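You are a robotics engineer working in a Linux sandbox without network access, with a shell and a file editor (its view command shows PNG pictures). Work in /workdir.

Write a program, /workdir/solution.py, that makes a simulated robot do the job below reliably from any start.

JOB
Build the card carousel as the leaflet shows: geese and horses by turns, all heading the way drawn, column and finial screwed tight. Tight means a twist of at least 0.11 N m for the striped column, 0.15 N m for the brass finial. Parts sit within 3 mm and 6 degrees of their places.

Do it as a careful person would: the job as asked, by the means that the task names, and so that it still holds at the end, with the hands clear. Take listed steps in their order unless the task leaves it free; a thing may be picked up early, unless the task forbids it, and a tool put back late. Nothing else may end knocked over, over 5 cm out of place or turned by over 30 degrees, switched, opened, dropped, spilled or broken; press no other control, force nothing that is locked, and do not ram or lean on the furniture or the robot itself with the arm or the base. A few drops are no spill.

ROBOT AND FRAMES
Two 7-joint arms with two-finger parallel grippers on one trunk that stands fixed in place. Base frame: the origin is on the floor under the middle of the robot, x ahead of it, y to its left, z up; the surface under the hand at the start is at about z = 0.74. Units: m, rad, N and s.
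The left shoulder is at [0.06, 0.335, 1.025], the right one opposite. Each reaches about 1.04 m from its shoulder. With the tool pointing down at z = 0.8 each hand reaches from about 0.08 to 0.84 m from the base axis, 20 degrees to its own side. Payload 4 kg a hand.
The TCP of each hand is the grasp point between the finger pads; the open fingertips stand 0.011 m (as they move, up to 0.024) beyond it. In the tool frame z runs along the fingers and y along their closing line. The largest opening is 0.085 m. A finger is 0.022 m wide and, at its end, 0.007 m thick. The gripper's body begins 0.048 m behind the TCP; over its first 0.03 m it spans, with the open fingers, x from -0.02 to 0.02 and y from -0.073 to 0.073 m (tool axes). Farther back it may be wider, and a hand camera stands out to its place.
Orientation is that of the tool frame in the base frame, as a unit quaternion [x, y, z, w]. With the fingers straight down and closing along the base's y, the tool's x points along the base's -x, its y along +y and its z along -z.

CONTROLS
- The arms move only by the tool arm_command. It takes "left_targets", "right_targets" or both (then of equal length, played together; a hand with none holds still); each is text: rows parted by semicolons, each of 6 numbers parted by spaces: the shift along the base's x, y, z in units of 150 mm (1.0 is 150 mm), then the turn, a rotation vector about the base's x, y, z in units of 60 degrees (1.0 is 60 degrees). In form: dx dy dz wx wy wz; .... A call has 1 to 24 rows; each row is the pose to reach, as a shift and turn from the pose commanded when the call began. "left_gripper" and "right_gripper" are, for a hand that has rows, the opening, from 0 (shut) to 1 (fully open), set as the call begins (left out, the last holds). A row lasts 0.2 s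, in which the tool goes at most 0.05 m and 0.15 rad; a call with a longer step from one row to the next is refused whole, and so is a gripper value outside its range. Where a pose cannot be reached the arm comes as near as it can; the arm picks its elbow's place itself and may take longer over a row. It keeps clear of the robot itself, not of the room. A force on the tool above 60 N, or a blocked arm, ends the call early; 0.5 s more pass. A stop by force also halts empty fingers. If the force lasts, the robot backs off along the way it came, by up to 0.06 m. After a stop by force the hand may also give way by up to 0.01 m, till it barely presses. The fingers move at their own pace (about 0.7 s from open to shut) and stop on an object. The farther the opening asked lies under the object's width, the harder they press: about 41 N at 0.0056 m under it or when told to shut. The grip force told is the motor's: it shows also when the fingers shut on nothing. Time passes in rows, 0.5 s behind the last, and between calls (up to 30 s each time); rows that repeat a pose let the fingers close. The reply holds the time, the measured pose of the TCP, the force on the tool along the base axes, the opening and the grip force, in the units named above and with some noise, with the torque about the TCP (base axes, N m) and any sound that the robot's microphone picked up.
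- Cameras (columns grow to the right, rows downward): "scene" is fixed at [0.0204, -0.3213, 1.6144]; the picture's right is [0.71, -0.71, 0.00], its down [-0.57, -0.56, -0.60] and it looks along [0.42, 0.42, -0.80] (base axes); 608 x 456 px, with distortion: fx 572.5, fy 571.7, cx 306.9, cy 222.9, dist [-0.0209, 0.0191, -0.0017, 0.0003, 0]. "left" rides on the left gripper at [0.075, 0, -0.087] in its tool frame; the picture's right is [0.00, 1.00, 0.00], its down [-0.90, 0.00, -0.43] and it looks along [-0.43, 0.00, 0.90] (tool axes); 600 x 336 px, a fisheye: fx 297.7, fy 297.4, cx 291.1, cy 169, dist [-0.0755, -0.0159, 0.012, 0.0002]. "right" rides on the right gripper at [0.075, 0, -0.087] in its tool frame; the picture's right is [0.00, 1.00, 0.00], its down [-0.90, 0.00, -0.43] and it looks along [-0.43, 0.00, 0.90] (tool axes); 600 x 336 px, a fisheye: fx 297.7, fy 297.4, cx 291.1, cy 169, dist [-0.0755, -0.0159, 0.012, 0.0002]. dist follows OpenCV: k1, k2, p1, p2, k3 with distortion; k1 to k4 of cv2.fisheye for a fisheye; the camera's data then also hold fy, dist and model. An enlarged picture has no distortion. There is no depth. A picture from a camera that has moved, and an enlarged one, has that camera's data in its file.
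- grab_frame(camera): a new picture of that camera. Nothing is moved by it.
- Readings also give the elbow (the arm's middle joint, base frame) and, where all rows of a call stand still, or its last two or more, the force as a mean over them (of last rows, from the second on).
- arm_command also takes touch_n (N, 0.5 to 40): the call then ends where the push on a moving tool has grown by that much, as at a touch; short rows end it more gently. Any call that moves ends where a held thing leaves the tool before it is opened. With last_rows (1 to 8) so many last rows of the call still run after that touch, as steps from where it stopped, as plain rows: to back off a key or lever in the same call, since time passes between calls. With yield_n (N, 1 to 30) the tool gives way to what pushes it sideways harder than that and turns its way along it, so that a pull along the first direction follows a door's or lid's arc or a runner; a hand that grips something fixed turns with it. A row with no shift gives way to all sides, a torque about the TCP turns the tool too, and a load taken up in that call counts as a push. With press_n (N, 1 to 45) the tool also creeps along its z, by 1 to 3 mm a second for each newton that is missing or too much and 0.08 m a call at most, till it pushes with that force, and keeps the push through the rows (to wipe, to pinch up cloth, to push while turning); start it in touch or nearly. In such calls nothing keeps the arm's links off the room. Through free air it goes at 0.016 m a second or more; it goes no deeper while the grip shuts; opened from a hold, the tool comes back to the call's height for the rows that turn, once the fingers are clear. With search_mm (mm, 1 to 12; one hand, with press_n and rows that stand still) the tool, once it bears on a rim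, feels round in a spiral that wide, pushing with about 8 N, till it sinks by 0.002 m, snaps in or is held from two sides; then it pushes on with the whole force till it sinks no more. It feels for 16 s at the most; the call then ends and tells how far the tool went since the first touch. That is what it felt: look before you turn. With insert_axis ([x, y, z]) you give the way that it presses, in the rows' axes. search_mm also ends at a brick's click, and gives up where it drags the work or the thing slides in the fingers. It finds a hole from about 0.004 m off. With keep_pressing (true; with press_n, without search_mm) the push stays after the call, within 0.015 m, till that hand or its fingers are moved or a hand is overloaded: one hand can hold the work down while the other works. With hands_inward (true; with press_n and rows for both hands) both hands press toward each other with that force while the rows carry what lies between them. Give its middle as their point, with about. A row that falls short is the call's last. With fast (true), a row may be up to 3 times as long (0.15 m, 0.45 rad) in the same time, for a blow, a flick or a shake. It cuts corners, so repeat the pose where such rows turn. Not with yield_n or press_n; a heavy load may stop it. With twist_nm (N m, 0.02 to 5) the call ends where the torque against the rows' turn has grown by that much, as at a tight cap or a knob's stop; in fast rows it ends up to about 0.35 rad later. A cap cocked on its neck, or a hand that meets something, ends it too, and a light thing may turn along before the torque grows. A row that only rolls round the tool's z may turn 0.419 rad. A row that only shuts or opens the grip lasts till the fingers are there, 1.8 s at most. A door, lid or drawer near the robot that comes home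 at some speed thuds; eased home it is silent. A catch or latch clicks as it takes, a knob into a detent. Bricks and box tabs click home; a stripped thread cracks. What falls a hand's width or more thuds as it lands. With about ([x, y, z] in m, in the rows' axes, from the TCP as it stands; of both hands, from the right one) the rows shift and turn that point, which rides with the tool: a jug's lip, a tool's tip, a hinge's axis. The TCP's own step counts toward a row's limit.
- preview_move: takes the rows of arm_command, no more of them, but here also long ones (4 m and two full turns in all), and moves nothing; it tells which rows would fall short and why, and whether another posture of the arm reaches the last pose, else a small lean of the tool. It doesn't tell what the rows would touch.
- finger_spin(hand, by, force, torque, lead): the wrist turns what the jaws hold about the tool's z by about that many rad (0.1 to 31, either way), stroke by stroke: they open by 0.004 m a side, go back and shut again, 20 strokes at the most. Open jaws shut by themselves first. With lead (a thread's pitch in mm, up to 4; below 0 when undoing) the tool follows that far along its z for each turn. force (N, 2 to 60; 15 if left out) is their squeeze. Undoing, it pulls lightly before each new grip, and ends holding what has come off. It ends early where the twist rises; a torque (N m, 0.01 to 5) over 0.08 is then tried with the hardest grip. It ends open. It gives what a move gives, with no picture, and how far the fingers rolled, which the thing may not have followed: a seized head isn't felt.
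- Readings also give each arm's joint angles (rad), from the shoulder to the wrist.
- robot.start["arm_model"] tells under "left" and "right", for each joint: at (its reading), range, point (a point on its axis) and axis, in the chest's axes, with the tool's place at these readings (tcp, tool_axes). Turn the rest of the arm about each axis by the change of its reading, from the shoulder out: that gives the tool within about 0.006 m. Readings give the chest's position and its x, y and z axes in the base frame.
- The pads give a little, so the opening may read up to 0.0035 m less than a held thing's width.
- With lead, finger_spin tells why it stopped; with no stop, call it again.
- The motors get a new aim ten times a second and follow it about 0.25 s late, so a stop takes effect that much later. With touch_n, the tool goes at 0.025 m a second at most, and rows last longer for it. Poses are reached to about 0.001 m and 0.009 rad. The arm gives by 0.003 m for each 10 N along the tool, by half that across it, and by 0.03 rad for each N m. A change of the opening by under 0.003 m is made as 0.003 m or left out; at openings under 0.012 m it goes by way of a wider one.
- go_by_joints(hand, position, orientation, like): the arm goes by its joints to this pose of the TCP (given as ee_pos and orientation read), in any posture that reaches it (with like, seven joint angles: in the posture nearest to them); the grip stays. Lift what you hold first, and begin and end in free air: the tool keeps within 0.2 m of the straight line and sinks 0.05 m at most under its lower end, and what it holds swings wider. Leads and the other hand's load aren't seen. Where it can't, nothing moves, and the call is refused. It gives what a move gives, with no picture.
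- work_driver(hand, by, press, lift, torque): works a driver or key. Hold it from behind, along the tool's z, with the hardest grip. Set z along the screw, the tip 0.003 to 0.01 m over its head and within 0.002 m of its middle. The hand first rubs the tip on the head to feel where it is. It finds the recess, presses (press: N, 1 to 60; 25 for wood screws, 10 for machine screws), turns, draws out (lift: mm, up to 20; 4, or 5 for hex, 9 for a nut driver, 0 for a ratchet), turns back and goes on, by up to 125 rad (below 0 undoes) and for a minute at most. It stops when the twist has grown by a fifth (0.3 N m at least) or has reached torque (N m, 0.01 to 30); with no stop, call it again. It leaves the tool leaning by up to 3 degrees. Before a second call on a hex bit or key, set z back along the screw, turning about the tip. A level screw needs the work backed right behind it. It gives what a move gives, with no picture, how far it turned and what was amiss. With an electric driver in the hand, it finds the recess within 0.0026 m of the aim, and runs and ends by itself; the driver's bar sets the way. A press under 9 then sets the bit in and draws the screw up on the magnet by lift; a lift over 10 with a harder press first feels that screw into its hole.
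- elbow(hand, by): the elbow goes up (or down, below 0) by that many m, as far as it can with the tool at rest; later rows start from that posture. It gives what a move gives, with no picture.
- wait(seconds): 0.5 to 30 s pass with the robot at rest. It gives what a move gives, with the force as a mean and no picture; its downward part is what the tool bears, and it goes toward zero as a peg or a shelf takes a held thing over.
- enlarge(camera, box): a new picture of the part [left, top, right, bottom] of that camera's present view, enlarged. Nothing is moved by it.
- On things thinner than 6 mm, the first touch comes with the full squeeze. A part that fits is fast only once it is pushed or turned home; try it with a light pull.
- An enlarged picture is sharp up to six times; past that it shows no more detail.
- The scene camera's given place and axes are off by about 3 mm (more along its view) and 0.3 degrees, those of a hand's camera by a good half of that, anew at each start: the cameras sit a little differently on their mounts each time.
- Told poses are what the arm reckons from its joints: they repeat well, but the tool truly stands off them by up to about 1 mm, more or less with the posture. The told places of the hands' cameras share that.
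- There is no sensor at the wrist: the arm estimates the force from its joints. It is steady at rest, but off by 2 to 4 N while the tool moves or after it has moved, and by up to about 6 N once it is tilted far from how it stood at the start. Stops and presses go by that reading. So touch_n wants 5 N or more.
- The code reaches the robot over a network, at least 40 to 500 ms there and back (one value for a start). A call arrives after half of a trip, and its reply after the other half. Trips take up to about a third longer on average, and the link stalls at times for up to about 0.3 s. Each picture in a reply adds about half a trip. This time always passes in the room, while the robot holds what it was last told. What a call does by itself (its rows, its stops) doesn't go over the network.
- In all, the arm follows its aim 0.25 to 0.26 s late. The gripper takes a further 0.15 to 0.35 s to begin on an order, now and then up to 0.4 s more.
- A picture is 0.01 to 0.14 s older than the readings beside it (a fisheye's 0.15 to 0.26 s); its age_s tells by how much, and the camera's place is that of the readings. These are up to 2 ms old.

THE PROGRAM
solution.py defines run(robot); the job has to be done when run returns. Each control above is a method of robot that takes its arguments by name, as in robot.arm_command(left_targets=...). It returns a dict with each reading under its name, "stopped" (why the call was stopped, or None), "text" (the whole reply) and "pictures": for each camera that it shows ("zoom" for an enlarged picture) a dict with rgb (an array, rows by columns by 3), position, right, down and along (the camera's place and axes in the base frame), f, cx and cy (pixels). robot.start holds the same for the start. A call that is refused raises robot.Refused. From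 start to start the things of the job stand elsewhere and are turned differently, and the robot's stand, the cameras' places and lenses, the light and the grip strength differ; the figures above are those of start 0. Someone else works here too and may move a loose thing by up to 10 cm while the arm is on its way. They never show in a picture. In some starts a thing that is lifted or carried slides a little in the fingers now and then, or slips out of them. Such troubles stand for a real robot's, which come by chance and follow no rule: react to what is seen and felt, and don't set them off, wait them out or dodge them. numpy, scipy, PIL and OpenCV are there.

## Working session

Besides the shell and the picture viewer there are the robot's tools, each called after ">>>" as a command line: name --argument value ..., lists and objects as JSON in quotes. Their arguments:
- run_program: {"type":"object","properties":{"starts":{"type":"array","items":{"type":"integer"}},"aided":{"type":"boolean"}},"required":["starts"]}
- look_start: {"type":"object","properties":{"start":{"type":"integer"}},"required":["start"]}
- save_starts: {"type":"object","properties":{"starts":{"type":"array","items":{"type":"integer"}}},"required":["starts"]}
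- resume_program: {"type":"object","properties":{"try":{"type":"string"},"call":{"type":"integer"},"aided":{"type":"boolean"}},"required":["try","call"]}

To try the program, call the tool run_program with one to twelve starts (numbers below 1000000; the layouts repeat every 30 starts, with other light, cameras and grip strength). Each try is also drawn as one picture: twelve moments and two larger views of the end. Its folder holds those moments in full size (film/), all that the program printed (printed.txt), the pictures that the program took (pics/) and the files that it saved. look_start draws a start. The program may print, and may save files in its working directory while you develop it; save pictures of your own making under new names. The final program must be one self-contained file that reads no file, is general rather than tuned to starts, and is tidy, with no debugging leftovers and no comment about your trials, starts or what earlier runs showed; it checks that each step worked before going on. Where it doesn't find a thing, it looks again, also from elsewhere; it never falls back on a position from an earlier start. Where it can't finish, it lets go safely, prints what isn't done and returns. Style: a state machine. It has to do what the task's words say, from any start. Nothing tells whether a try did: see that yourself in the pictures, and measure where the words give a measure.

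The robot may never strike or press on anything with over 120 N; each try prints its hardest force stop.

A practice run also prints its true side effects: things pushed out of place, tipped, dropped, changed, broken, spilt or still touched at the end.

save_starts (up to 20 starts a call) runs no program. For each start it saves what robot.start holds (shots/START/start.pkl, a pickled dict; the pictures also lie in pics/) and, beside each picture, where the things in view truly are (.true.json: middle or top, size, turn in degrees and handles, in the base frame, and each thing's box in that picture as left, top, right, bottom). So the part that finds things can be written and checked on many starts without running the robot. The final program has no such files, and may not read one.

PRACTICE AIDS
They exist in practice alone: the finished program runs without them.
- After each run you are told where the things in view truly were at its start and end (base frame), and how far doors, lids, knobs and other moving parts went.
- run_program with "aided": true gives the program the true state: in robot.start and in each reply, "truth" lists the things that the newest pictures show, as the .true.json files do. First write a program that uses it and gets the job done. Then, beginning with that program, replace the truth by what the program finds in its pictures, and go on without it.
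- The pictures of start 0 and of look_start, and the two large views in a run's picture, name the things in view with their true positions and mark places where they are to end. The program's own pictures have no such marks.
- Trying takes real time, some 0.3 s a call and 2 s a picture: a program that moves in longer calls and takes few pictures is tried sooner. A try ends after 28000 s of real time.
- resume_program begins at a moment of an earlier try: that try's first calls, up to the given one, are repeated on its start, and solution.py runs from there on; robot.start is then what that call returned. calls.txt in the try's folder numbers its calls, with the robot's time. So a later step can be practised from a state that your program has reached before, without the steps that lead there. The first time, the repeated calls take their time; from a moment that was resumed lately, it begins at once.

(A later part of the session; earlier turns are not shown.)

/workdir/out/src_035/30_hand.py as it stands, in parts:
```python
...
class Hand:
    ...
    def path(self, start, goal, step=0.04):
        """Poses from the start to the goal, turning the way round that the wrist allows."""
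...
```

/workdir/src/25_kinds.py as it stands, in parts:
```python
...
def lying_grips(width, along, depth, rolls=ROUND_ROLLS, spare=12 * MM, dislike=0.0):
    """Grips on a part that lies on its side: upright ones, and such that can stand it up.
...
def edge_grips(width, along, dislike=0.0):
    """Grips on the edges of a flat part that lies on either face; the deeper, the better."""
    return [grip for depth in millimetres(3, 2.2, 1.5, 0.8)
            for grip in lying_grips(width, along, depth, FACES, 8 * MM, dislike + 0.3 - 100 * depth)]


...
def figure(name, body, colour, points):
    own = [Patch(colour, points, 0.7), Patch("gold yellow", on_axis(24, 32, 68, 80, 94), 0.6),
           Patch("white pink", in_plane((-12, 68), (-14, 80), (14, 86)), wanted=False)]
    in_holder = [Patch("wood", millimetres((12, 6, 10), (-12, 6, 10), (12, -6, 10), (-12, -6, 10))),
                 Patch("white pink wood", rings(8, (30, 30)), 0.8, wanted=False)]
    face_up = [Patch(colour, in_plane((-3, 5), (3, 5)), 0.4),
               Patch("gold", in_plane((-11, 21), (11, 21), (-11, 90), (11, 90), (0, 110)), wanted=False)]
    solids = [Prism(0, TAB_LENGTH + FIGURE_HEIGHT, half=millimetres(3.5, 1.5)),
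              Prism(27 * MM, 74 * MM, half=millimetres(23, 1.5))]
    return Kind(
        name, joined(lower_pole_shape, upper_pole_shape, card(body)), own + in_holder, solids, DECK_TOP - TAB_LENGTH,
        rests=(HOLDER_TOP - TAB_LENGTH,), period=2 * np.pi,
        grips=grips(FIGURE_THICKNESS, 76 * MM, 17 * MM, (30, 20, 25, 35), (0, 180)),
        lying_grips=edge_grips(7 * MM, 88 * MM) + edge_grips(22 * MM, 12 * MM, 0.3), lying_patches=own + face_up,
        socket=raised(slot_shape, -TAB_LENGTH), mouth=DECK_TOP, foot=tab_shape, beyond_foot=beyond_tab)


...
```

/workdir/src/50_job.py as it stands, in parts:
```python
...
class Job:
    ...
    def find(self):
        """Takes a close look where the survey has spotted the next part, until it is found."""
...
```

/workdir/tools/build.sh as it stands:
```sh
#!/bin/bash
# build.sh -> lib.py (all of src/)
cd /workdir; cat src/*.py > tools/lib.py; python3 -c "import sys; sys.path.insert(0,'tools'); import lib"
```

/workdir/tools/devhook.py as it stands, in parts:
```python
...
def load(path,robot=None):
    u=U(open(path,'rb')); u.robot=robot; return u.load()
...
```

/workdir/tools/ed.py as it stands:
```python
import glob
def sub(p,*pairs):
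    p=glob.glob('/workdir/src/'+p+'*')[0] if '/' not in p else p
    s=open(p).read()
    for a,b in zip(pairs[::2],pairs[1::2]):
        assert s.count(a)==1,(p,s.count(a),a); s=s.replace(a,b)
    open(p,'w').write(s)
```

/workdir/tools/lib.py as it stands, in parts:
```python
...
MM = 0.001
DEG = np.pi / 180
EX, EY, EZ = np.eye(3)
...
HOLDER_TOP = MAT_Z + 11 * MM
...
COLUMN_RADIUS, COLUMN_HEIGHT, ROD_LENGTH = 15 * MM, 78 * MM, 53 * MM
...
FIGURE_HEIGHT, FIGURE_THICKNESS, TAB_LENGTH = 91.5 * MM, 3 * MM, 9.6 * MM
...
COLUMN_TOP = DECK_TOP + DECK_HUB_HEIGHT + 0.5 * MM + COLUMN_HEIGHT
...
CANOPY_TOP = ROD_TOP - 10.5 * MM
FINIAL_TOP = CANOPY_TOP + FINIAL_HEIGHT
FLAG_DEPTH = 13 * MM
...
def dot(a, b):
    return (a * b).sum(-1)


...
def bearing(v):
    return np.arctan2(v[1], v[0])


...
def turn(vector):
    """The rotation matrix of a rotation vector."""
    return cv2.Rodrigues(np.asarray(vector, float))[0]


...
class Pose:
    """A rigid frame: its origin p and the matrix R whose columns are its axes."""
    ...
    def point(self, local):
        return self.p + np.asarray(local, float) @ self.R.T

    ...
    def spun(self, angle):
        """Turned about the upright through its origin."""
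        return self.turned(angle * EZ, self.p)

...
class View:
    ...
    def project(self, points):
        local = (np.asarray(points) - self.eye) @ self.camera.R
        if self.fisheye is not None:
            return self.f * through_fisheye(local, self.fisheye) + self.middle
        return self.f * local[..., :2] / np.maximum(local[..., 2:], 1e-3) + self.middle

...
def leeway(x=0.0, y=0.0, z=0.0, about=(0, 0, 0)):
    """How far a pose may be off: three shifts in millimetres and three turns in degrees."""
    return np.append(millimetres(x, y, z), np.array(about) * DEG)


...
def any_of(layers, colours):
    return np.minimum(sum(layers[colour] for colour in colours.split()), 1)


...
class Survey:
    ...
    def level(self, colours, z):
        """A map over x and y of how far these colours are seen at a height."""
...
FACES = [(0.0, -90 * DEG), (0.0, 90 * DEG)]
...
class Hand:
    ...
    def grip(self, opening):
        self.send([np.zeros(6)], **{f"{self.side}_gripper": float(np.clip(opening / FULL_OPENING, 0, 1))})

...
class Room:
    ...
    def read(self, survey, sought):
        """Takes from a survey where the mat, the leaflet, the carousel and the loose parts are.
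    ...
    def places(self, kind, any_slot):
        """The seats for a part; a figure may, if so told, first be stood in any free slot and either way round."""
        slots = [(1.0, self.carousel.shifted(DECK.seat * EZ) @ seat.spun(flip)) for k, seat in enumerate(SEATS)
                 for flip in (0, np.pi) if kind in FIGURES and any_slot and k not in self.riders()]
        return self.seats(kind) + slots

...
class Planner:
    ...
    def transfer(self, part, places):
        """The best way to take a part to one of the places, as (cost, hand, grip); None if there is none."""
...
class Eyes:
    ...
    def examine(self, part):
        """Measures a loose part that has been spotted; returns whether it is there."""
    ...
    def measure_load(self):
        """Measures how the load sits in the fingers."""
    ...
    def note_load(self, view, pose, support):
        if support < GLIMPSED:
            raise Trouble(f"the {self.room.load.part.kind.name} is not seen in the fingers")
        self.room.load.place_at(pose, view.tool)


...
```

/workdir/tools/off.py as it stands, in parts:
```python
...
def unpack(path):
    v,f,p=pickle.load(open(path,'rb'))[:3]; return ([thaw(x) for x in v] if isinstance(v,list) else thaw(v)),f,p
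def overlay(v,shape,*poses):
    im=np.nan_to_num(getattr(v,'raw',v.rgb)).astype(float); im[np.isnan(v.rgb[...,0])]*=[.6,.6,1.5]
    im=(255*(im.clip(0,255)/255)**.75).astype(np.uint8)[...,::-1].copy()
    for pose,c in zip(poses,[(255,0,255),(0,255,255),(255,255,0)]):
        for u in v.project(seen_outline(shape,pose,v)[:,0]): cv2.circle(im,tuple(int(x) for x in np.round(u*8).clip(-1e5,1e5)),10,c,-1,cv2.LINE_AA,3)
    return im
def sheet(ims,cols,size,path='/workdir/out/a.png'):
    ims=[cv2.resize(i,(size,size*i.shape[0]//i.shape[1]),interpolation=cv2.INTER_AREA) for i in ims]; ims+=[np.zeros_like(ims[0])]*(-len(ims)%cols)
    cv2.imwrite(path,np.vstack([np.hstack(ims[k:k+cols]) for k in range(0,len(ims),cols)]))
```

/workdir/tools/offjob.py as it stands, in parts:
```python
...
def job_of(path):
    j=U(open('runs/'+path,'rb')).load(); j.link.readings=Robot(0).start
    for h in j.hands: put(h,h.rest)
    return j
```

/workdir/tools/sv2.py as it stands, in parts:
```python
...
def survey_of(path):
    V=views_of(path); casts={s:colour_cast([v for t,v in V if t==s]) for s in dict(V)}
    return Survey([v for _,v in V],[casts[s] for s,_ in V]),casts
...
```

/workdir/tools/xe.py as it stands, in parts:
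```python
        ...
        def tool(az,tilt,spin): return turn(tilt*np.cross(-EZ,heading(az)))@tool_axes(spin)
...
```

View /workdir/runs/066_start144/f094_horse_fit_freely.jpg

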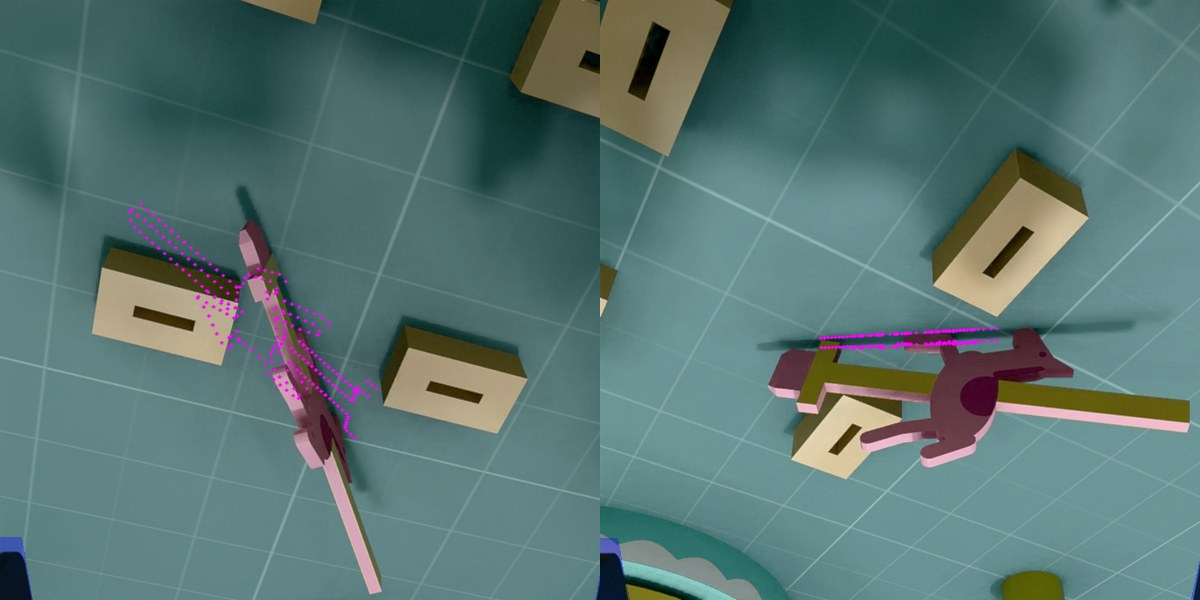

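```bash
cd /workdir; sed -n 1,94p src/25_kinds.py; sed -n '/^class Planner/,$p' src/40_plan.py
```

```text
# ---------------------------------------------------------------- the kinds of parts

class Prism:
    """A solid along z: a rectangle with these half sides, widened all round by the radius."""

    def __init__(self, low, high, radius=0.0, half=(0, 0), x=0.0):
        self.low, self.high, self.radius, self.half, self.x = low, high, radius, np.array(half), x

    def distance(self, points):
        """How far points lie outside it."""
        x, y, z = points.T
        x, y = np.maximum(np.abs(x - self.x) - self.half[0], 0), np.maximum(np.abs(y) - self.half[1], 0)
        beside = np.maximum(np.sqrt(x * x + y * y) - self.radius, 0)
        beyond = np.maximum(np.maximum(self.low - z, z - self.high), 0)
        return np.sqrt(beside * beside + beyond * beyond)

    def surface(self, spacing=12 * MM):
        corners = np.array([(1, 1, 0), (-1, 1, 0), (-1, -1, 0), (1, -1, 0), (1, 1, 0)]) * np.append(self.half, 0)
        rim = (ring(0, self.radius, max(8, int(6 * self.radius / spacing))) if self.radius
               else np.concatenate([corners[1:], polygon(corners, spacing)[:, 0]]))
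        levels = np.linspace(self.low, self.high, int((self.high - self.low) / (1.5 * spacing)) + 2)
        return np.concatenate([rim + [self.x, 0, z] for z in levels])


def ring(z, radius, count):
    return circle(z, radius, count)[:, 0]


def rings(count, *levels):
    """Points on circles about z, each given in millimetres as its height and radius."""
    return np.concatenate([ring(z * MM, radius * MM, count) for z, radius in levels])


def on_axis(*heights):
    return np.outer(heights, EZ) * MM


def fingertip_reach(opening):
    """How far the fingertips stand beyond the TCP; they swing out on a link as they shut."""
    return np.sqrt(57.5 ** 2 - (opening / MM / 2 - 5.5) ** 2) * MM - 33 * MM


@dataclass
class Grip:
    """A way to hold a part."""
    tool: Pose      # in the part's frame
    width: float
    opening: float  # of the fingers before they shut, and after they let go
    dislike: float = 0.0


def grips(width, lowest, inset, tilts, yaws=range(0, 360, 15), x=0.0):
    """Grips on a thing this wide with no finger lower than lowest.

    The tool's axis meets the upright through x at inset behind the fingertips. The first tilt is liked best.
    """
    choices, opening = [], width + (14 * MM if width < 10 * MM else 12 * MM)
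    for tilt in np.array(tilts) * DEG:
        z = lowest + inset * np.cos(tilt) + FINGER_WIDTH / 2 * abs(np.sin(tilt))
        back = Pose((inset - fingertip_reach(width)) * EZ)
        choices += [Grip(Pose([x, 0, z], tool_axes(yaw * DEG, tilt)) @ back, width, opening,
                         0.7 * abs(tilt - tilts[0] * DEG)) for yaw in yaws]
    return choices


def leaning_grips(width, lowest):
    """Grips on a round part that stands too close to something for an upright hand."""
    return [replace(grip, dislike=1.0) for grip in grips(width, lowest, 3 * MM, (-25, 25), range(0, 360, 30))]


LAID = Pose(R=turn(90 * DEG * EY))  # a round part on its side, with its top towards x
ROUND_ROLLS = [(1.5 * abs(roll), roll) for roll in degrees(-30, 31, 10)]
FACES = [(0.0, -90 * DEG), (0.0, 90 * DEG)]


def lying_grips(width, along, depth, rolls=ROUND_ROLLS, spare=12 * MM, dislike=0.0):
    """Grips on a part that lies on its side: upright ones, and such that can stand it up.

    The fingers reach below its axis by the depth, and come down with this much to spare between them.
    rolls are their turns about that axis, each with its dislike.
    """
    return [Grip(LAID.inverse() @ grip.tool.turned(roll * EX, np.zeros(3)), width, width + spare,
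                 dislike + 0.3 * grip.dislike + cost)
            for yaw, tilts in ((0, (-45, -55, -35, -20, 0, 15, 30)), (180, (0, -30, -15, 20)))
            for grip in grips(width, -depth, 0.7 * depth, tilts, (yaw,), along) for cost, roll in rolls]


def edge_grips(width, along, dislike=0.0):
    """Grips on the edges of a flat part that lies on either face; the deeper, the better."""
    return [grip for depth in millimetres(3, 2.2, 1.5, 0.8)
            for grip in lying_grips(width, along, depth, FACES, 8 * MM, dislike + 0.3 - 100 * depth)]

class Planner:
    """Chooses hands, grips, places and viewpoints that the arms reach with room to spare."""

    def __init__(self, pilot):
        self.pilot, self.hands, self.room = pilot, pilot.hands, pilot.room
        self.random = np.random.default_rng(0)
        self.doubt = 0.0  # how readily the cheapest choice is passed over

    def choose(self, options, further_cost, confirm):
        return cheapest([(cost - self.doubt * self.random.gumbel(), *option) for cost, *option in options],
                        further_cost, confirm)

    def access(self, part, pose, grip):
        """The cost of bringing an open hand down to a part at this pose, and away again."""
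        on_shaft = not part.kind.foot and level_distance(pose.p, self.room.carousel.p) < 10 * MM
        without = [part] + (self.room.mounted() if on_shaft else [])
        tool = pose @ grip.tool
        points = tool.point(hand_surface(grip.opening))
        if self.room.over_floor(points) < -0.3 * MM:
            return np.inf
        gap = min(self.room.gap(points + rise * way_out(tool), without) for rise in (0, 0.015, 0.035, 0.06))
        bumps = sum(np.linalg.norm(tool.p - bump.p) < 6 * MM and turn_between(tool, bump) < 20 * DEG
                    for bump in self.room.bumps)
        return tightness(gap, 0.5 * MM, 14 * MM) + 2 * MM / (gap + 0.1 * MM) + 2 * bumps

    def place(self, hand, part, grip, places, previews=40):
        """The best of the places (cost, pose) for a part that is held like this, as (cost, pose)."""
        tools = Pose.stack([pose for _, pose in places]) @ grip.tool
        rise = np.clip(part.kind.mouth + 40 * MM - places[0][1].p[2], 0.1 if part.kind in FIGURES else 0.05, 0.1) * EZ
        effort = np.maximum(hand.effort(tools), hand.effort(tools.shifted(rise)))
        if part.kind.foot:
            effort[tools.R[:, 2, 2] > -np.cos(50 * DEG)] = np.inf  # the camera would be too low to see the seat

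        def confirm(pose):
            return not previews or self.pilot.reaches(hand, pose.shifted(rise) @ grip.tool, pose @ grip.tool)

        return cheapest([(cost + e, pose) for (cost, pose), e in zip(places, effort)],
                        lambda pose: self.access(part, pose, grip), confirm, max(previews, 1))

    def transfer(self, part, places):
        """The best way to take a part to one of the places, as (cost, hand, grip); None if there is none."""
        def further_cost(hand, grip):
            cost = self.access(part, part.pose, grip)
            place = cost < np.inf and self.place(hand, part, grip, places, previews=0)
            return cost + place[0] if place else np.inf

        def confirm(hand, grip):
            tool = part.pose @ grip.tool
            return (self.pilot.reaches(hand, over(tool, grip.opening, part.top, 2 * HOVER), tool)
                    and self.place(hand, part, grip, places, previews=3))

        choices = part.kind.lying_grips if part.lying else part.kind.grips
        if not places or not choices:
            return None
        tools, options = Pose.stack([part.pose @ grip.tool for grip in choices]), []
        for hand in self.hands:
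            costs = np.maximum(hand.effort(tools), hand.effort(tools.shifted(0.08 * EZ))) + 0.3 * detour(hand, tools)
            options += [(cost + grip.dislike, hand, grip) for cost, grip in zip(costs, choices)]
        return self.choose(options, further_cost, confirm)

    def way_stations(self, part):
        """Places on the mat for a part that cannot go to its seat in one grip: upright, or else laid handily."""
        kind = part.kind
        spots = [] if kind.foot else self.room.free_spots(part, kind.radius + 30 * MM)[:14]
        places = [(0.02 * k, Pose(spot).spun(yaw)) for k, spot in enumerate(spots) for yaw in degrees(0, 360, 20)]
        for spot in self.room.free_spots(part, kind.size + 20 * MM)[:12] if part.lying else []:
            for pose in kind.fallen(30 * DEG, (MAT_Z + 2 * MM,)):
                steep = Pose(spot, tool_axes(bearing(pose.R[:, 2]), -45 * DEG))
                cramped = tightness(self.room.gap(steep.point(hand_surface(20 * MM)), [part]), 4 * MM, 20 * MM)
                effort = min(hand.effort(steep) for hand in self.hands)
                places.append((2.5 + cramped + effort, pose.shifted(at_height(spot, 0))))
        return places

    def turning(self, parts, angle):
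        """The best way to turn one of these mounted parts about the carousel's axis, as (cost, hand, part, grip)."""
        def poses(part, grip):
            tool = part.pose @ grip.tool
            arc = [tool.turned(a * EZ, self.room.carousel.p) for a in np.linspace(0, angle, 9)]
            return [over(tool, grip.opening, part.top)] + arc

        return self.choose([(grip.dislike + hand.effort(Pose.stack(poses(part, grip))).max(), hand, part, grip)
                            for hand in self.hands for part in parts for grip in part.kind.grips
                            if part.kind.foot or not grip.dislike],
                           lambda hand, part, grip: self.access(part, part.pose, grip),
                           lambda hand, part, grip: self.pilot.reaches(hand, *poses(part, grip)))

    def viewpoint(self, hands, target, size, part=None, unlike=None, yaws=degrees(0, 360, 15), tilts=(-15, 0, 12, 25)):
        """The best hand and pose from which to look at the target point, as (cost, hand, pose).

        It suits the part, if one is given, and differs well from the view given as unlike.
        """
        def further_cost(hand, pose):
            sight_line = line((pose @ CAMERA).p, target, 24)[:-2, 0]
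            hidden = 1.0 if part and self.room.gap(sight_line, [part]) < 8 * MM else 0.0
            return hidden + tightness(self.room.gap(pose.point(self.pilot.bulk(hand))), 15 * MM, 30 * MM)

        sight = CAMERA.R @ unit([0, -0.14, 1])
        poses = [Pose(target, tool_axes(yaw, tilt * DEG)) @ Pose(-CAMERA.p - (size + 0.16 + farther) * sight)
                 for yaw in yaws for tilt in tilts for farther in (0, 0.05)]
        stacked = Pose.stack(poses)
        costs = 2 * np.linalg.norm(stacked.p - target, axis=1)
        if part:
            _, across, along = np.abs((stacked.R @ sight) @ part.pose.R).T
            costs += 6 * np.maximum(0, along - np.cos(28 * DEG)) ** 0.5
            if part.kind.period == 2 * np.pi:
                costs += (2 if unlike else 4) * np.maximum(0, 0.6 - across)
        if unlike:
            costs += 30 * np.maximum(0, (stacked.R @ sight) @ unit(target - unlike.eye) - np.cos(35 * DEG))
        return self.choose([(cost, hand, pose) for hand in hands
                            for cost, pose in zip(costs + hand.effort(stacked) + detour(hand, stacked), poses)],
                           further_cost, self.pilot.reaches)

    def sighting(self, axes, target):
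        """A pose from which the target point is seen past the load, with these axes if that can be."""
        hand, points = self.room.load.hand, self.pilot.bulk(self.room.load.hand)
        ahead, aside = (0.03, 0.45) if self.room.load.part.kind.radius > 40 * MM else (-0.12, 0.25)
        poses = [Pose(target, axes).spun(yaw) @ Pose(-CAMERA.p - distance * sight) for yaw in degrees(-90, 91, 30)
                 for sight in unit([(ahead, aside, 1), (ahead, -aside, 1)])
                 for distance in np.arange(0.13, 0.36, 0.015)]
        stacked = Pose.stack(poses)
        costs = (hand.effort(stacked) + 0.3 * detour(hand, stacked) + 1.5 * turn_between(stacked, Pose(R=axes))
                 + 8 * np.linalg.norm((stacked @ CAMERA).p - target, axis=1))
        return self.choose(zip(costs, poses),
                           lambda pose: tightness(self.room.gap(pose.point(points)), 18 * MM, 25 * MM),
                           lambda pose: self.pilot.reaches(hand, pose))

    def station(self, hand, camera, tilt):
        """A pose with the camera at this point, turned as nearly away from the robot as the arm likes."""
        options = [(0.15 * yaw ** 2, Pose(camera, tool_axes(np.pi + yaw, tilt)) @ Pose(-CAMERA.p))
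                   for yaw in degrees(-60, 61, 15)]
        return cheapest(options, hand.effort, lambda pose: self.pilot.reaches(hand, pose))
```

```bash
cd /workdir && sed -n '1,/def read(self/p' src/35_room.py; cat tools/fall.py; grep -n "_BODY" -A6 src/20_shapes.py | head -50
```

```text
# ---------------------------------------------------------------- the room

def on_sheet(*places):
    """Points of the leaflet, from millimetres to the right of its middle and up from its foot."""
    return np.array([(up * np.sin(LEAFLET_LEAN), -right, up * np.cos(LEAFLET_LEAN)) for right, up in places]) * MM


def sectors(first):
    """Points in every other sector of the striped disc that the leaflet shows."""
    return on_sheet(*[(127 + 24 * np.cos(a), 50 + 24 * np.sin(a)) for a in degrees(first, 360, 60)])


def mat_border(margin):
    """Points along the mat's long sides and along its ends, outside it by the margin."""
    x, y = MAT_HALF + margin
    return (np.concatenate([line((s * x, -y, 0), (s * x, y, 0), 10)[:, 0] for s in (-1, 1)]),
            np.concatenate([line((-x, s * y, 0), (x, s * y, 0), 6)[:, 0] for s in (-1, 1)]))


MAT_PATCHES = ([Patch("green", points, 0.9) for points in mat_border(-6 * MM)]
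               + [Patch("green", points, wanted=False) for points in mat_border(6 * MM)])
LEAFLET_PATCHES = [Patch("red", sectors(15), 0.8), Patch("white wood", sectors(45), 0.8),
                   Patch("red pink", on_sheet((-24, 59), (51, 152)), 0.6),
                   Patch("yellow green", on_sheet((-24, 30), (-151, 115), (-50, 115), (51, 115)), 0.7),
                   Patch("white wood", on_sheet(*[(right, up) for right in (-195, -108, 30, 190) for up in (16, 90)]))]
LEAFLET = Prism(0, LEAFLET_LENGTH, half=(30 * MM, LEAFLET_HALF_WIDTH), x=30 * MM)
SHEET = Pose(R=turn(LEAFLET_LEAN * EY))
HOLDER = Prism(0, 13 * MM, 11 * MM)
BESIDE_THE_MAT = [(Pose(side * (MAT_HALF[1] + 0.37) * EY), Prism(0, 0.12, half=(0.4, 0.3))) for side in (-1, 1)]
FAR = 50 * MM
LOW_FLOORS = ((MAT_Z + TABLE_Z) / 2, MAT_Z + 8 * MM)  # under a part that has fallen, flat or propped
HIGH_FLOORS = {BASE: BASE_TOP, DECK: DECK_TOP + 2 * MM, CANOPY: CANOPY_TOP - 26 * MM}  # the same on the carousel


@dataclass(eq=False)
class Part:
    kind: Kind
    pose: Pose = None      # None while it has not been seen
    mounted: bool = False  # put into its seat
    turned: float = 0.0    # down its thread
    tight: bool = False
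    checked: bool = False  # seen to sit in its seat

    @property
    def middle(self):
        return self.pose.point(self.kind.middle)

    @property
    def top(self):
        return self.pose.point(self.kind.surface)[:, 2].max()

    @property
    def lying(self):
        return self.pose.lean > 45 * DEG


@dataclass
class Load:
    """A part in a hand."""
    hand: Hand
    part: Part
    grip: Grip
    source: Pose       # where it was taken from
    goal: Pose = None  # where it is being put

    @property
    def taken_lying(self):
        return self.source.lean > 45 * DEG

    def pose(self, tool=None):
        """Where the part is, or would be with the tool at this pose."""
        return (tool or self.hand.pose) @ self.grip.tool.inverse()

    def place_at(self, pose, tool=None):
        """Notes that the part is at this pose."""
        self.grip = replace(self.grip, tool=pose.inverse() @ (tool or self.hand.pose))


class Room:
    """Where everything is thought to be."""

    def __init__(self):
        self.parts = [Part(BASE, mounted=True, checked=True)] + [Part(kind) for kind in STEPS]
        self.mat = self.leaflet = None
        self.carousel = Pose()  # on its axis at z = 0, turned as the deck is
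        self.holders = []
        self.load = None
        self.leads = []      # further poses at which the survey may have seen the sought part
        self.left_at = None  # where that part has left the hand
        self.blanks = []     # points at which it was not found
        self.bumps = []      # poses that a hand could not get down to

    def mounted(self, *kinds):
        return [part for part in self.parts if part.mounted and (part.kind in kinds or not kinds)]

    def loose(self, kind):
        return [part for part in self.parts if part.kind is kind and not part.mounted]

    def to_do(self):
        """The kinds of the parts that are not yet in their places, in the leaflet's order."""
        return [part.kind for part in self.parts if not part.checked]

    def load_of(self, hand):
        return self.load if self.load and self.load.hand is hand else None

    def add_to_carousel(self, part, pose):
        part.pose, part.mounted = pose, True
        if part.kind is DECK:
            self.carousel = Pose(self.carousel.p, pose.R)

    def move_carousel(self, pose):
        for part in self.mounted():
            part.pose = pose @ self.carousel.inverse() @ (part.pose or Pose(part.kind.seat * EZ))
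        self.carousel = pose

    def on_mat(self, points, margin=0.0):
        return (np.abs(self.mat.inverse().point(points)[..., :2]) < MAT_HALF + margin).all(-1)

    def over_floor(self, points):
        """The least height of the points above mat and table."""
        return (points[..., 2] - np.where(self.on_mat(points, 4 * MM), MAT_Z, TABLE_Z)).min()

    def gap(self, points, without=()):
        """The least distance of the points from everything that stands on the table, up to FAR."""
        if self.mat is None:
            return FAR
        points = points[points[:, 2] < TABLE_Z + LEAFLET_LENGTH + FAR]
        low, high = points.min(0, initial=np.inf) - FAR, points.max(0, initial=-np.inf) + FAR
        solids = [(self.leaflet @ SHEET, LEAFLET)] + [(self.mat @ pose, solid) for pose, solid in BESIDE_THE_MAT]
        solids += [(holder, HOLDER) for holder in self.holders if HOLDER_TOP > low[2]]
        for part in self.standing_about():
            if part not in without and (np.maximum(low - part.middle, part.middle - high) < part.kind.size).all():
                solids += [(part.pose, solid) for solid in part.kind.solids]
        return min(solid.distance((points - pose.p) @ pose.R).min(initial=FAR) for pose, solid in solids)

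    def standing_about(self):
        """The parts that have been seen and are not in a hand."""
        return [part for part in self.parts if part.pose and not (self.load and self.load.part is part)]

    def read(self, survey, sought):
# leads and close fits on the saved drops of run 043
import sys; sys.path.insert(0,"/workdir/tools")
from sv2 import *
ims=[]
for r in range(49,54):
    S,c=survey_of('runs/043_start%d/viewsD.pkl'%r)
    for f in sorted(glob.glob('runs/043_start%d/fallen_*.pkl'%r)):
        V,t=pickle.load(open(f,'rb')); k=KINDS[t['name'].split()[-1]]
        if t['tilt']<45 or (len(sys.argv)>1 and k.name not in sys.argv[1:]): continue
        V=[thaw(v) for v in V]; room=Room()
        for p in room.parts[:4 if r in(49,51,52) else 3]: p.mounted=p.checked=True
        part=room.loose(k)[0]
        if k in FIGURES: room.parts=[p for p in room.parts if p.kind is not k or p is part]
        room.left_at=Pose(np.array(t['centre'])+[.04,.03,.06]); t0=time.time(); room.read(S,part); L=[part.pose]+room.leads
        d=[level_distance(p.point(k.middle),t['centre']) for p in L]; n=next((i for i,p in enumerate(L) if d[i]<.025 and (p.lean>.8 or k is FINIAL)),None)
        s='%s %s rank %s (%.0fs)'%(r,f[25:-4],n,time.time()-t0); t0=time.time()
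        if n is not None:
            fits=[]
            for g,sp in k.guesses(L[n]):
                fits.append(find(V,k.shape,g,sp,g@Pose(k.middle)))
                if fits[-1][1]>WELL_SEEN: break
            p,su=max(fits,key=lambda x:x[1]); p,su=Eyes.fit_freely(V,k,p,su)
            s+=' '+' '.join('%.2f'%x[1] for x in fits)+' -> %.2f d%s tilt %.0f/%d %.0fs'%(su,((np.array(t['centre'])-p.point(k.middle))*1000).round(),p.lean/DEG,t['tilt'],time.time()-t0)
            ims.append(overlay(V[0],k.shape,p))
        print(s,flush=True)
sheet(ims,7,228)
85:GOOSE_BODY = in_plane((-22.9, 58.1), (-19.6, 49.1), (-18.7, 45.1), (-16.3, 41.4), (-10.4, 38.2), (-2.2, 36.9),
86-                      (5, 38.3), (10.9, 42), (13.3, 46.5), (12.1, 51.2), (15, 58.5), (14.5, 65.2), (17.1, 66.7),
87-                      (22.9, 67.5), (16, 72.2), (13.4, 73.4), (9, 72), (7.9, 68.8), (8.9, 59.5), (7, 55), (3.6, 56.4),
88-                      (-3.1, 57.3), (-10.4, 56.2), (-16.3, 53), (-22.9, 58.1))
89:HORSE_BODY = in_plane((-20.6, 42.1), (-16.5, 47.6), (-13.8, 44.1), (-20.7, 29.3), (-18.4, 27.3), (-13.3, 35.6),
90-                      (-10.9, 42.9), (-1.9, 41), (8.1, 43.2), (13.9, 40.2), (13.1, 31.8), (15.2, 30.4), (16.7, 31.7),
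91-                      (17.9, 42.2), (12.1, 45.5), (12.9, 48.7), (12.4, 51.8), (15.3, 60.1), (20.7, 57.9), (23.5, 61.2),
92-                      (21.6, 64), (13.4, 69), (10, 74.2), (9, 67.4), (7.5, 64.7), (4.7, 56.4), (-2.1, 57.1), (-9, 56.5),
93-                      (-14.4, 54), (-17.3, 54), (-23.2, 44.3), (-20.6, 42.1))
94-
95-
```

```bash
cd /workdir && python - <<'E'
import sys; sys.path.insert(0,'tools')
from ed import sub
sub('25_kinds',
"""FACES = [(0.0, -90 * DEG), (0.0, 90 * DEG)]
""","""FACES, EDGES = [(0.0, -90 * DEG), (0.0, 90 * DEG)], [(0.0, 0.0), (0.0, np.pi)]
ON_ITS_SIDE, ON_A_FACE = ((90, 0),), ((90, -90), (90, 90))  # ways to lie, as lean and roll in degrees
ON_AN_EDGE = ((77, 0), (77, 180), (109, 180), (84, -135), (84, -45), (84, 45), (84, 135))
PROPPED_UP = ((2, 0), (15, 0), (28, 0), (41, 0))
""",
"""    grips: list = field(default_factory=list)
""","""    falls: tuple = PROPPED_UP           # the ways in which it may come to lie
    grips: list = field(default_factory=list)
""",
'''        """The ways in which it may lie on these floors with its middle over the origin; a disc may be propped up."""
        faces = [roll for _, roll in FACES] if self.foot else [0.0]
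        tipped = [Pose(R=turn(lean * DEG * EY)) @ Pose(-self.middle).spun(face)
                  for lean in ([90] if self.lying_grips else [2, 15, 28, 41]) for face in faces]
''','''        """The ways in which it may lie on these floors with its middle over the origin."""
        tipped = [Pose(R=turn(lean * DEG * EY)) @ Pose(-self.middle).spun(roll * DEG) for lean, roll in self.falls]
''',
"""        rests=(HOLDER_TOP - TAB_LENGTH,), period=2 * np.pi,
""","""        rests=(HOLDER_TOP - TAB_LENGTH,), period=2 * np.pi, falls=ON_A_FACE + ON_AN_EDGE,
""",
"""        lying_grips=edge_grips(7 * MM, 88 * MM) + edge_grips(22 * MM, 12 * MM, 0.3), lying_patches=own + face_up,
""","""        lying_grips=(edge_grips(7 * MM, 88 * MM) + edge_grips(22 * MM, 12 * MM, 0.3)
                     + lying_grips(FIGURE_THICKNESS, 88 * MM, 12 * MM, EDGES, 14 * MM)
                     + lying_grips(FIGURE_THICKNESS, 50 * MM, 4 * MM, EDGES, 14 * MM, dislike=0.5)),
        lying_patches=own + face_up,
""",
"""    COLUMN_TOP - COLUMN_HEIGHT,
""","""    COLUMN_TOP - COLUMN_HEIGHT, falls=ON_ITS_SIDE,
""",
"""    CANOPY_TOP,
""","""    CANOPY_TOP, falls=ON_ITS_SIDE,
""",
"""    FINIAL_TOP - FLAG_DEPTH, period=2 * np.pi,
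""","""    FINIAL_TOP - FLAG_DEPTH, period=2 * np.pi, falls=ON_A_FACE,
""")
sub('35_room',"""    def pose(self, tool=None):
""",'''    @property
    def edge_on(self):
        """Whether the hand's camera lies in the plane of a flat part."""
        return abs(self.grip.tool.R[1, 1]) > 0.7

    def pose(self, tool=None):
''')
sub('45_eyes',"""        if load.taken_lying:
            self.measure_load()
        else:
            found = find([view], kind.foot, load.pose(view.tool), leeway(12, 2.5), blank=kind.beyond_foot)
            self.note_load(view, *found)
""","""        if load.edge_on:
            found = find([view], kind.foot, load.pose(view.tool), leeway(12, 2.5), blank=kind.beyond_foot)
            self.note_load(view, *found)
        else:
            self.measure_load()
""",
"""        spans = leeway(0 if kind.foot and not part.lying else 5, 5, 0, (0, 0, 4 if kind.period or part.lying else 0))
""","""        edge_on = kind.foot and abs(dot(hand.pose.R[:, 1], part.pose.R[:, 1])) > 0.7
        spans = leeway(0 if edge_on else 5, 5, 0, (0, 0, 4 if kind.period or part.lying else 0))
""")
E
bash tools/build.sh; cat tools/sv2.py tools/off.py tools/offjob.py; ls runs/066_start144/*.pkl | grep -v "/f[0-9]" | tr '\n' ' ' | sed 's/runs.066_start144.//g'
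```

```text
# saved surveys of dev runs
from off import *
def views_of(path):
    out=[]
    for side,raw,d in pickle.load(open(path,'rb')):
        v=View.__new__(View); v.__dict__.update(d); v.raw=raw; v.rgb=raw.astype(np.float32); out.append((side,v))
    return out
def survey_of(path):
    V=views_of(path); casts={s:colour_cast([v for t,v in V if t==s]) for s in dict(V)}
    return Survey([v for _,v in V],[casts[s] for s,_ in V]),casts
def top(S,z,cols):
    "ortho picture and colour maps"
    x,y=np.meshgrid(*[np.arange(n)*CELL+c for n,c in zip(S.size,S.corner)],indexing='ij'); P=np.stack([x,y,0*x+z],-1)
    C=np.array([np.where(v.sample(v.project(P),unhidden(v))[...,None]>.9,v.colours(P),np.nan) for v in S.views])
    import warnings; warnings.simplefilter('ignore')
    ims=[np.nan_to_num(np.nanmedian(C,0)).astype(np.uint8)[...,::-1]]+[np.dstack([S.level(c,z)]*3) for c in cols]
    return [np.ascontiguousarray(i[::-1,::-1]) for i in ims]
# offline helpers without hooks
import sys,glob,pickle,time,os; sys.path.insert(0,'/workdir/tools'); os.chdir('/workdir')
import lib
from lib import *
np.set_printoptions(precision=1,suppress=True,linewidth=200)
KINDS={k.name:k for k in [BASE]+STEPS}
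def thaw(v):
    v.raw=cv2.imdecode(v.raw,1); v.rgb=v.raw.astype(np.float32)
    v.rgb[np.unpackbits(v.nan)[:v.rgb[...,0].size].reshape(v.rgb.shape[:2])>0]=np.nan; return v
def unpack(path):
    v,f,p=pickle.load(open(path,'rb'))[:3]; return ([thaw(x) for x in v] if isinstance(v,list) else thaw(v)),f,p
def overlay(v,shape,*poses):
    im=np.nan_to_num(getattr(v,'raw',v.rgb)).astype(float); im[np.isnan(v.rgb[...,0])]*=[.6,.6,1.5]
    im=(255*(im.clip(0,255)/255)**.75).astype(np.uint8)[...,::-1].copy()
    for pose,c in zip(poses,[(255,0,255),(0,255,255),(255,255,0)]):
        for u in v.project(seen_outline(shape,pose,v)[:,0]): cv2.circle(im,tuple(int(x) for x in np.round(u*8).clip(-1e5,1e5)),10,c,-1,cv2.LINE_AA,3)
    return im
def sheet(ims,cols,size,path='/workdir/out/a.png'):
    ims=[cv2.resize(i,(size,size*i.shape[0]//i.shape[1]),interpolation=cv2.INTER_AREA) for i in ims]; ims+=[np.zeros_like(ims[0])]*(-len(ims)%cols)
    cv2.imwrite(path,np.vstack([np.hstack(ims[k:k+cols]) for k in range(0,len(ims),cols)]))
# loads a saved state for offline planning (previews stubbed)
import sys,os; sys.path.insert(0,'/workdir/tools'); os.chdir('/workdir')
from dry import *
KINDS={k.name:k for k in [BASE]+STEPS}
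np.set_printoptions(precision=1,suppress=True,linewidth=200)
class U(pickle.Unpickler):
    def persistent_load(s,i): return KINDS[i[1]] if i[0]=='kind' else Robot(0)
def job_of(path):
    j=U(open('runs/'+path,'rb')).load(); j.link.readings=Robot(0).start
    for h in j.hands: put(h,h.rest)
    return j
state_0000.pkl state_0038.pkl state_0091.pkl state_0099.pkl state_0109.pkl state_0127.pkl state_0137.pkl state_0146.pkl state_0156.pkl state_0175.pkl state_0185.pkl state_0193.pkl state_0205.pkl state_0218.pkl state_0226.pkl state_0235.pkl state_0253.pkl state_0320.pkl state_0330.pkl state_0339.pkl state_0350.pkl state_0367.pkl state_0378.pkl state_0388.pkl state_0399.pkl state_0409.pkl state_0419.pkl state_0438.pkl state_0452.pkl state_0464.pkl state_0473.pkl state_0492.pkl state_0501.pkl state_0510.pkl state_0519.pkl state_0538.pkl state_0549.pkl state_0558.pkl state_0567.pkl state_0572.pkl state_0574.pkl state_0612.pkl state_0661.pkl state_0662.pkl state_0698.pkl state_0750.pkl state_0751.pkl state_0788.pkl state_0841.pkl state_0842.pkl state_0879.pkl state_0939.pkl state_0940.pkl state_0976.pkl state_1034.pkl state_1035.pkl state_1072.pkl state_1121.pkl state_1122.pkl state_1158.pkl state_1221.pkl state_1222.pkl state_1258.pkl state_1294.pkl state_1304.pkl state_1325.pkl state_1339.pkl truth2.pkl truth3.pkl truth4.pkl truth5.pkl truth6.pkl truth7.pkl truth8.pkl truth9.pkl views1.pkl views2.pkl views3.pkl views4.pkl views5.pkl views6.pkl views7.pkl views8.pkl views9.pkl 
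```

```bash
cd /workdir && cat > tools/edge.py <<'E'
from offjob import *
from sv2 import survey_of, overlay, sheet, thaw, unpack
T=np.array([.47,-.242,.769])
V=[unpack('runs/066_start144/f%03d_horse_fit_best.pkl'%n)[0] for n in (88,102)]
ims=[]
for n in range(2,9):
    j=job_of('066_start144/state_0574.pkl'); room=j.room; part=j.part
    S,c=survey_of('runs/066_start144/views%d.pkl'%n); t0=time.time()
    room.read(S,part); k=part.kind; L=[part.pose]+room.leads
    print(n,'%.0fs'%(time.time()-t0),[(((p.point(k.middle)-T)*1000).round().tolist(),round(p.lean/DEG),round(bearing(p.R[:,2])/DEG),round(p.R[2,0],1)) for p in L[:3]])
    for views in V[:1+(n<4)]:
        j.eyes.from_two_sides=lambda *a: views; part.pose=L[0]; t0=time.time()
        ok=j.eyes.examine(part); p=part.pose
        print('   ',ok,((part.middle-T)*1000).round(),round(p.lean/DEG),round(bearing(p.R[:,2])/DEG),round(p.R[2,0],2),'%.0fs'%(time.time()-t0),flush=True)
        ims.append(overlay(views[1],k.shape,p))
    if ok and n<4:
        r=j.planner.transfer(part,room.places(k,True)); t=part.pose@r[2].tool; print('    plan',r[0],r[1].side,r[2].width,t.R[:,2].round(2).tolist(),(t.p*1000).round(), np.round(r[2].tool.R[:,2],2).tolist(),r[2].tool.p*1000)
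sheet(ims,5,300)
E
python tools/edge.py
```

```text
2 9s [([15.0, 5.0, -23.0], 90, 90, np.float64(-0.0)), ([13.0, -97.0, 3.0], 77, 100, np.float64(1.0)), ([37.0, 151.0, 44.0], 77, -100, np.float64(1.0))]
    False [ 15.   5. -23.] 90 90 -0.0 16s
    False [ 15.   5. -23.] 90 90 -0.0 19s
3 10s [([11.0, 21.0, -5.0], 84, 90, np.float64(-0.7)), ([9.0, -9.0, 17.0], 109, -80, np.float64(0.9)), ([43.0, 21.0, -5.0], 84, 20, np.float64(0.7))]
    False [11. 21. -5.] 84 90 -0.7 19s
    False [11. 21. -5.] 84 90 -0.7 19s
4 10s [([1.0, 13.0, 8.0], 84, 50, np.float64(0.7)), ([9.0, -15.0, 32.0], 0, 0, np.float64(0.0)), ([41.0, 153.0, 44.0], 77, -100, np.float64(1.0))]
    True [ 0. -1. -0.] 78 -146 -0.98 19s
5 9s [([-1.0, 11.0, 8.0], 84, 50, np.float64(0.7)), ([23.0, 155.0, 44.0], 77, -120, np.float64(1.0)), ([49.0, 125.0, 44.0], 77, -60, np.float64(-1.0))]
    True [ 0. -1. -0.] 78 -146 -0.98 18s
6 10s [([11.0, 7.0, -23.0], 90, 80, np.float64(-0.0)), ([11.0, 27.0, 32.0], 0, 0, np.float64(0.0)), ([9.0, 157.0, 44.0], 77, 160, np.float64(-1.0))]
    False [ 11.   7. -23.] 90 80 -0.0 17s
7 9s [([15.0, 11.0, -10.0], 90, 90, np.float64(-0.0)), ([11.0, -85.0, 16.0], 77, 90, np.float64(-1.0)), ([37.0, 153.0, 44.0], 77, -90, np.float64(1.0))]
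    False [ 15.  11. -10.] 90 90 -0.0 17s
8 9s [([7.0, -3.0, 17.0], 109, -80, np.float64(0.9)), ([47.0, 129.0, 44.0], 77, -60, np.float64(-1.0)), ([43.0, 25.0, 5.0], 109, 0, np.float64(0.9))]
    False [ 7. -3. 17.] 109 -80 0.95 16s
```

```bash
cd /workdir && cat > tools/edge2.py <<'E'
from offjob import *
from sv2 import survey_of, overlay, sheet, thaw, unpack, top
T=np.array([.47,-.242,.769]); k=HORSE
true=Pose(T).spun(-146*DEG)@Pose(R=turn(77*DEG*EY))@Pose(-k.middle)
ims=[]
for n in (2,3,6,8):
    S,c=survey_of('runs/066_start144/views%d.pkl'%n)
    def val(col,p): return S.level(col,p[2])[tuple(np.round((p[:2]-S.corner)/CELL).astype(int))]
    for pa in k.lying_patches: print(n,pa.colours,pa.wanted,pa.share,[int(val(pa.colours,p)) for p in true.point(pa.points)])
    if n==2:
        for v in S.views:
            u=v.project(T)
            if 30<u[0]<570 and 20<u[1]<320:
                x,y=u.astype(int); im=np.pad(v.raw,((60,60),(60,60),(0,0)))[y:y+120,x:x+120]; L=S.layers[S.views.index(v)]
                l=np.dstack([L['pink'],any_of(L,'gold yellow'),L['white']])*255; l=np.pad(l,((60,60),(60,60),(0,0)))[y:y+120,x:x+120].astype(np.uint8)
                ims+=[cv2.resize(im[...,::-1],(300,300)),cv2.resize(l[...,::-1],(300,300))]
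sheet(ims,4,300)
E
python tools/edge2.py
```

```text
2 pink True 0.7 [255, 242, 188, 191, 188, 255]
2 gold yellow True 0.6 [68, 51, 38, 41, 16]
2 white pink False 1.0 [171, 184, 44]
2 pink True 0.4 [207, 96]
2 gold False 1.0 [0, 6, 0, 0, 0]
3 pink True 0.7 [255, 255, 219, 226, 229, 255]
3 gold yellow True 0.6 [93, 101, 80, 14, 35]
3 white pink False 1.0 [154, 138, 120]
3 pink True 0.4 [199, 167]
3 gold False 1.0 [0, 1, 0, 0, 0]
6 pink True 0.7 [254, 255, 246, 212, 200, 255]
6 gold yellow True 0.6 [69, 74, 67, 16, 41]
6 white pink False 1.0 [169, 158, 109]
6 pink True 0.4 [154, 169]
6 gold False 1.0 [0, 0, 0, 0, 0]
8 pink True 0.7 [255, 255, 235, 202, 174, 255]
8 gold yellow True 0.6 [79, 76, 95, 37, 28]
8 white pink False 1.0 [168, 137, 115]
8 pink True 0.4 [191, 156]
8 gold False 1.0 [0, 8, 0, 0, 0]
```

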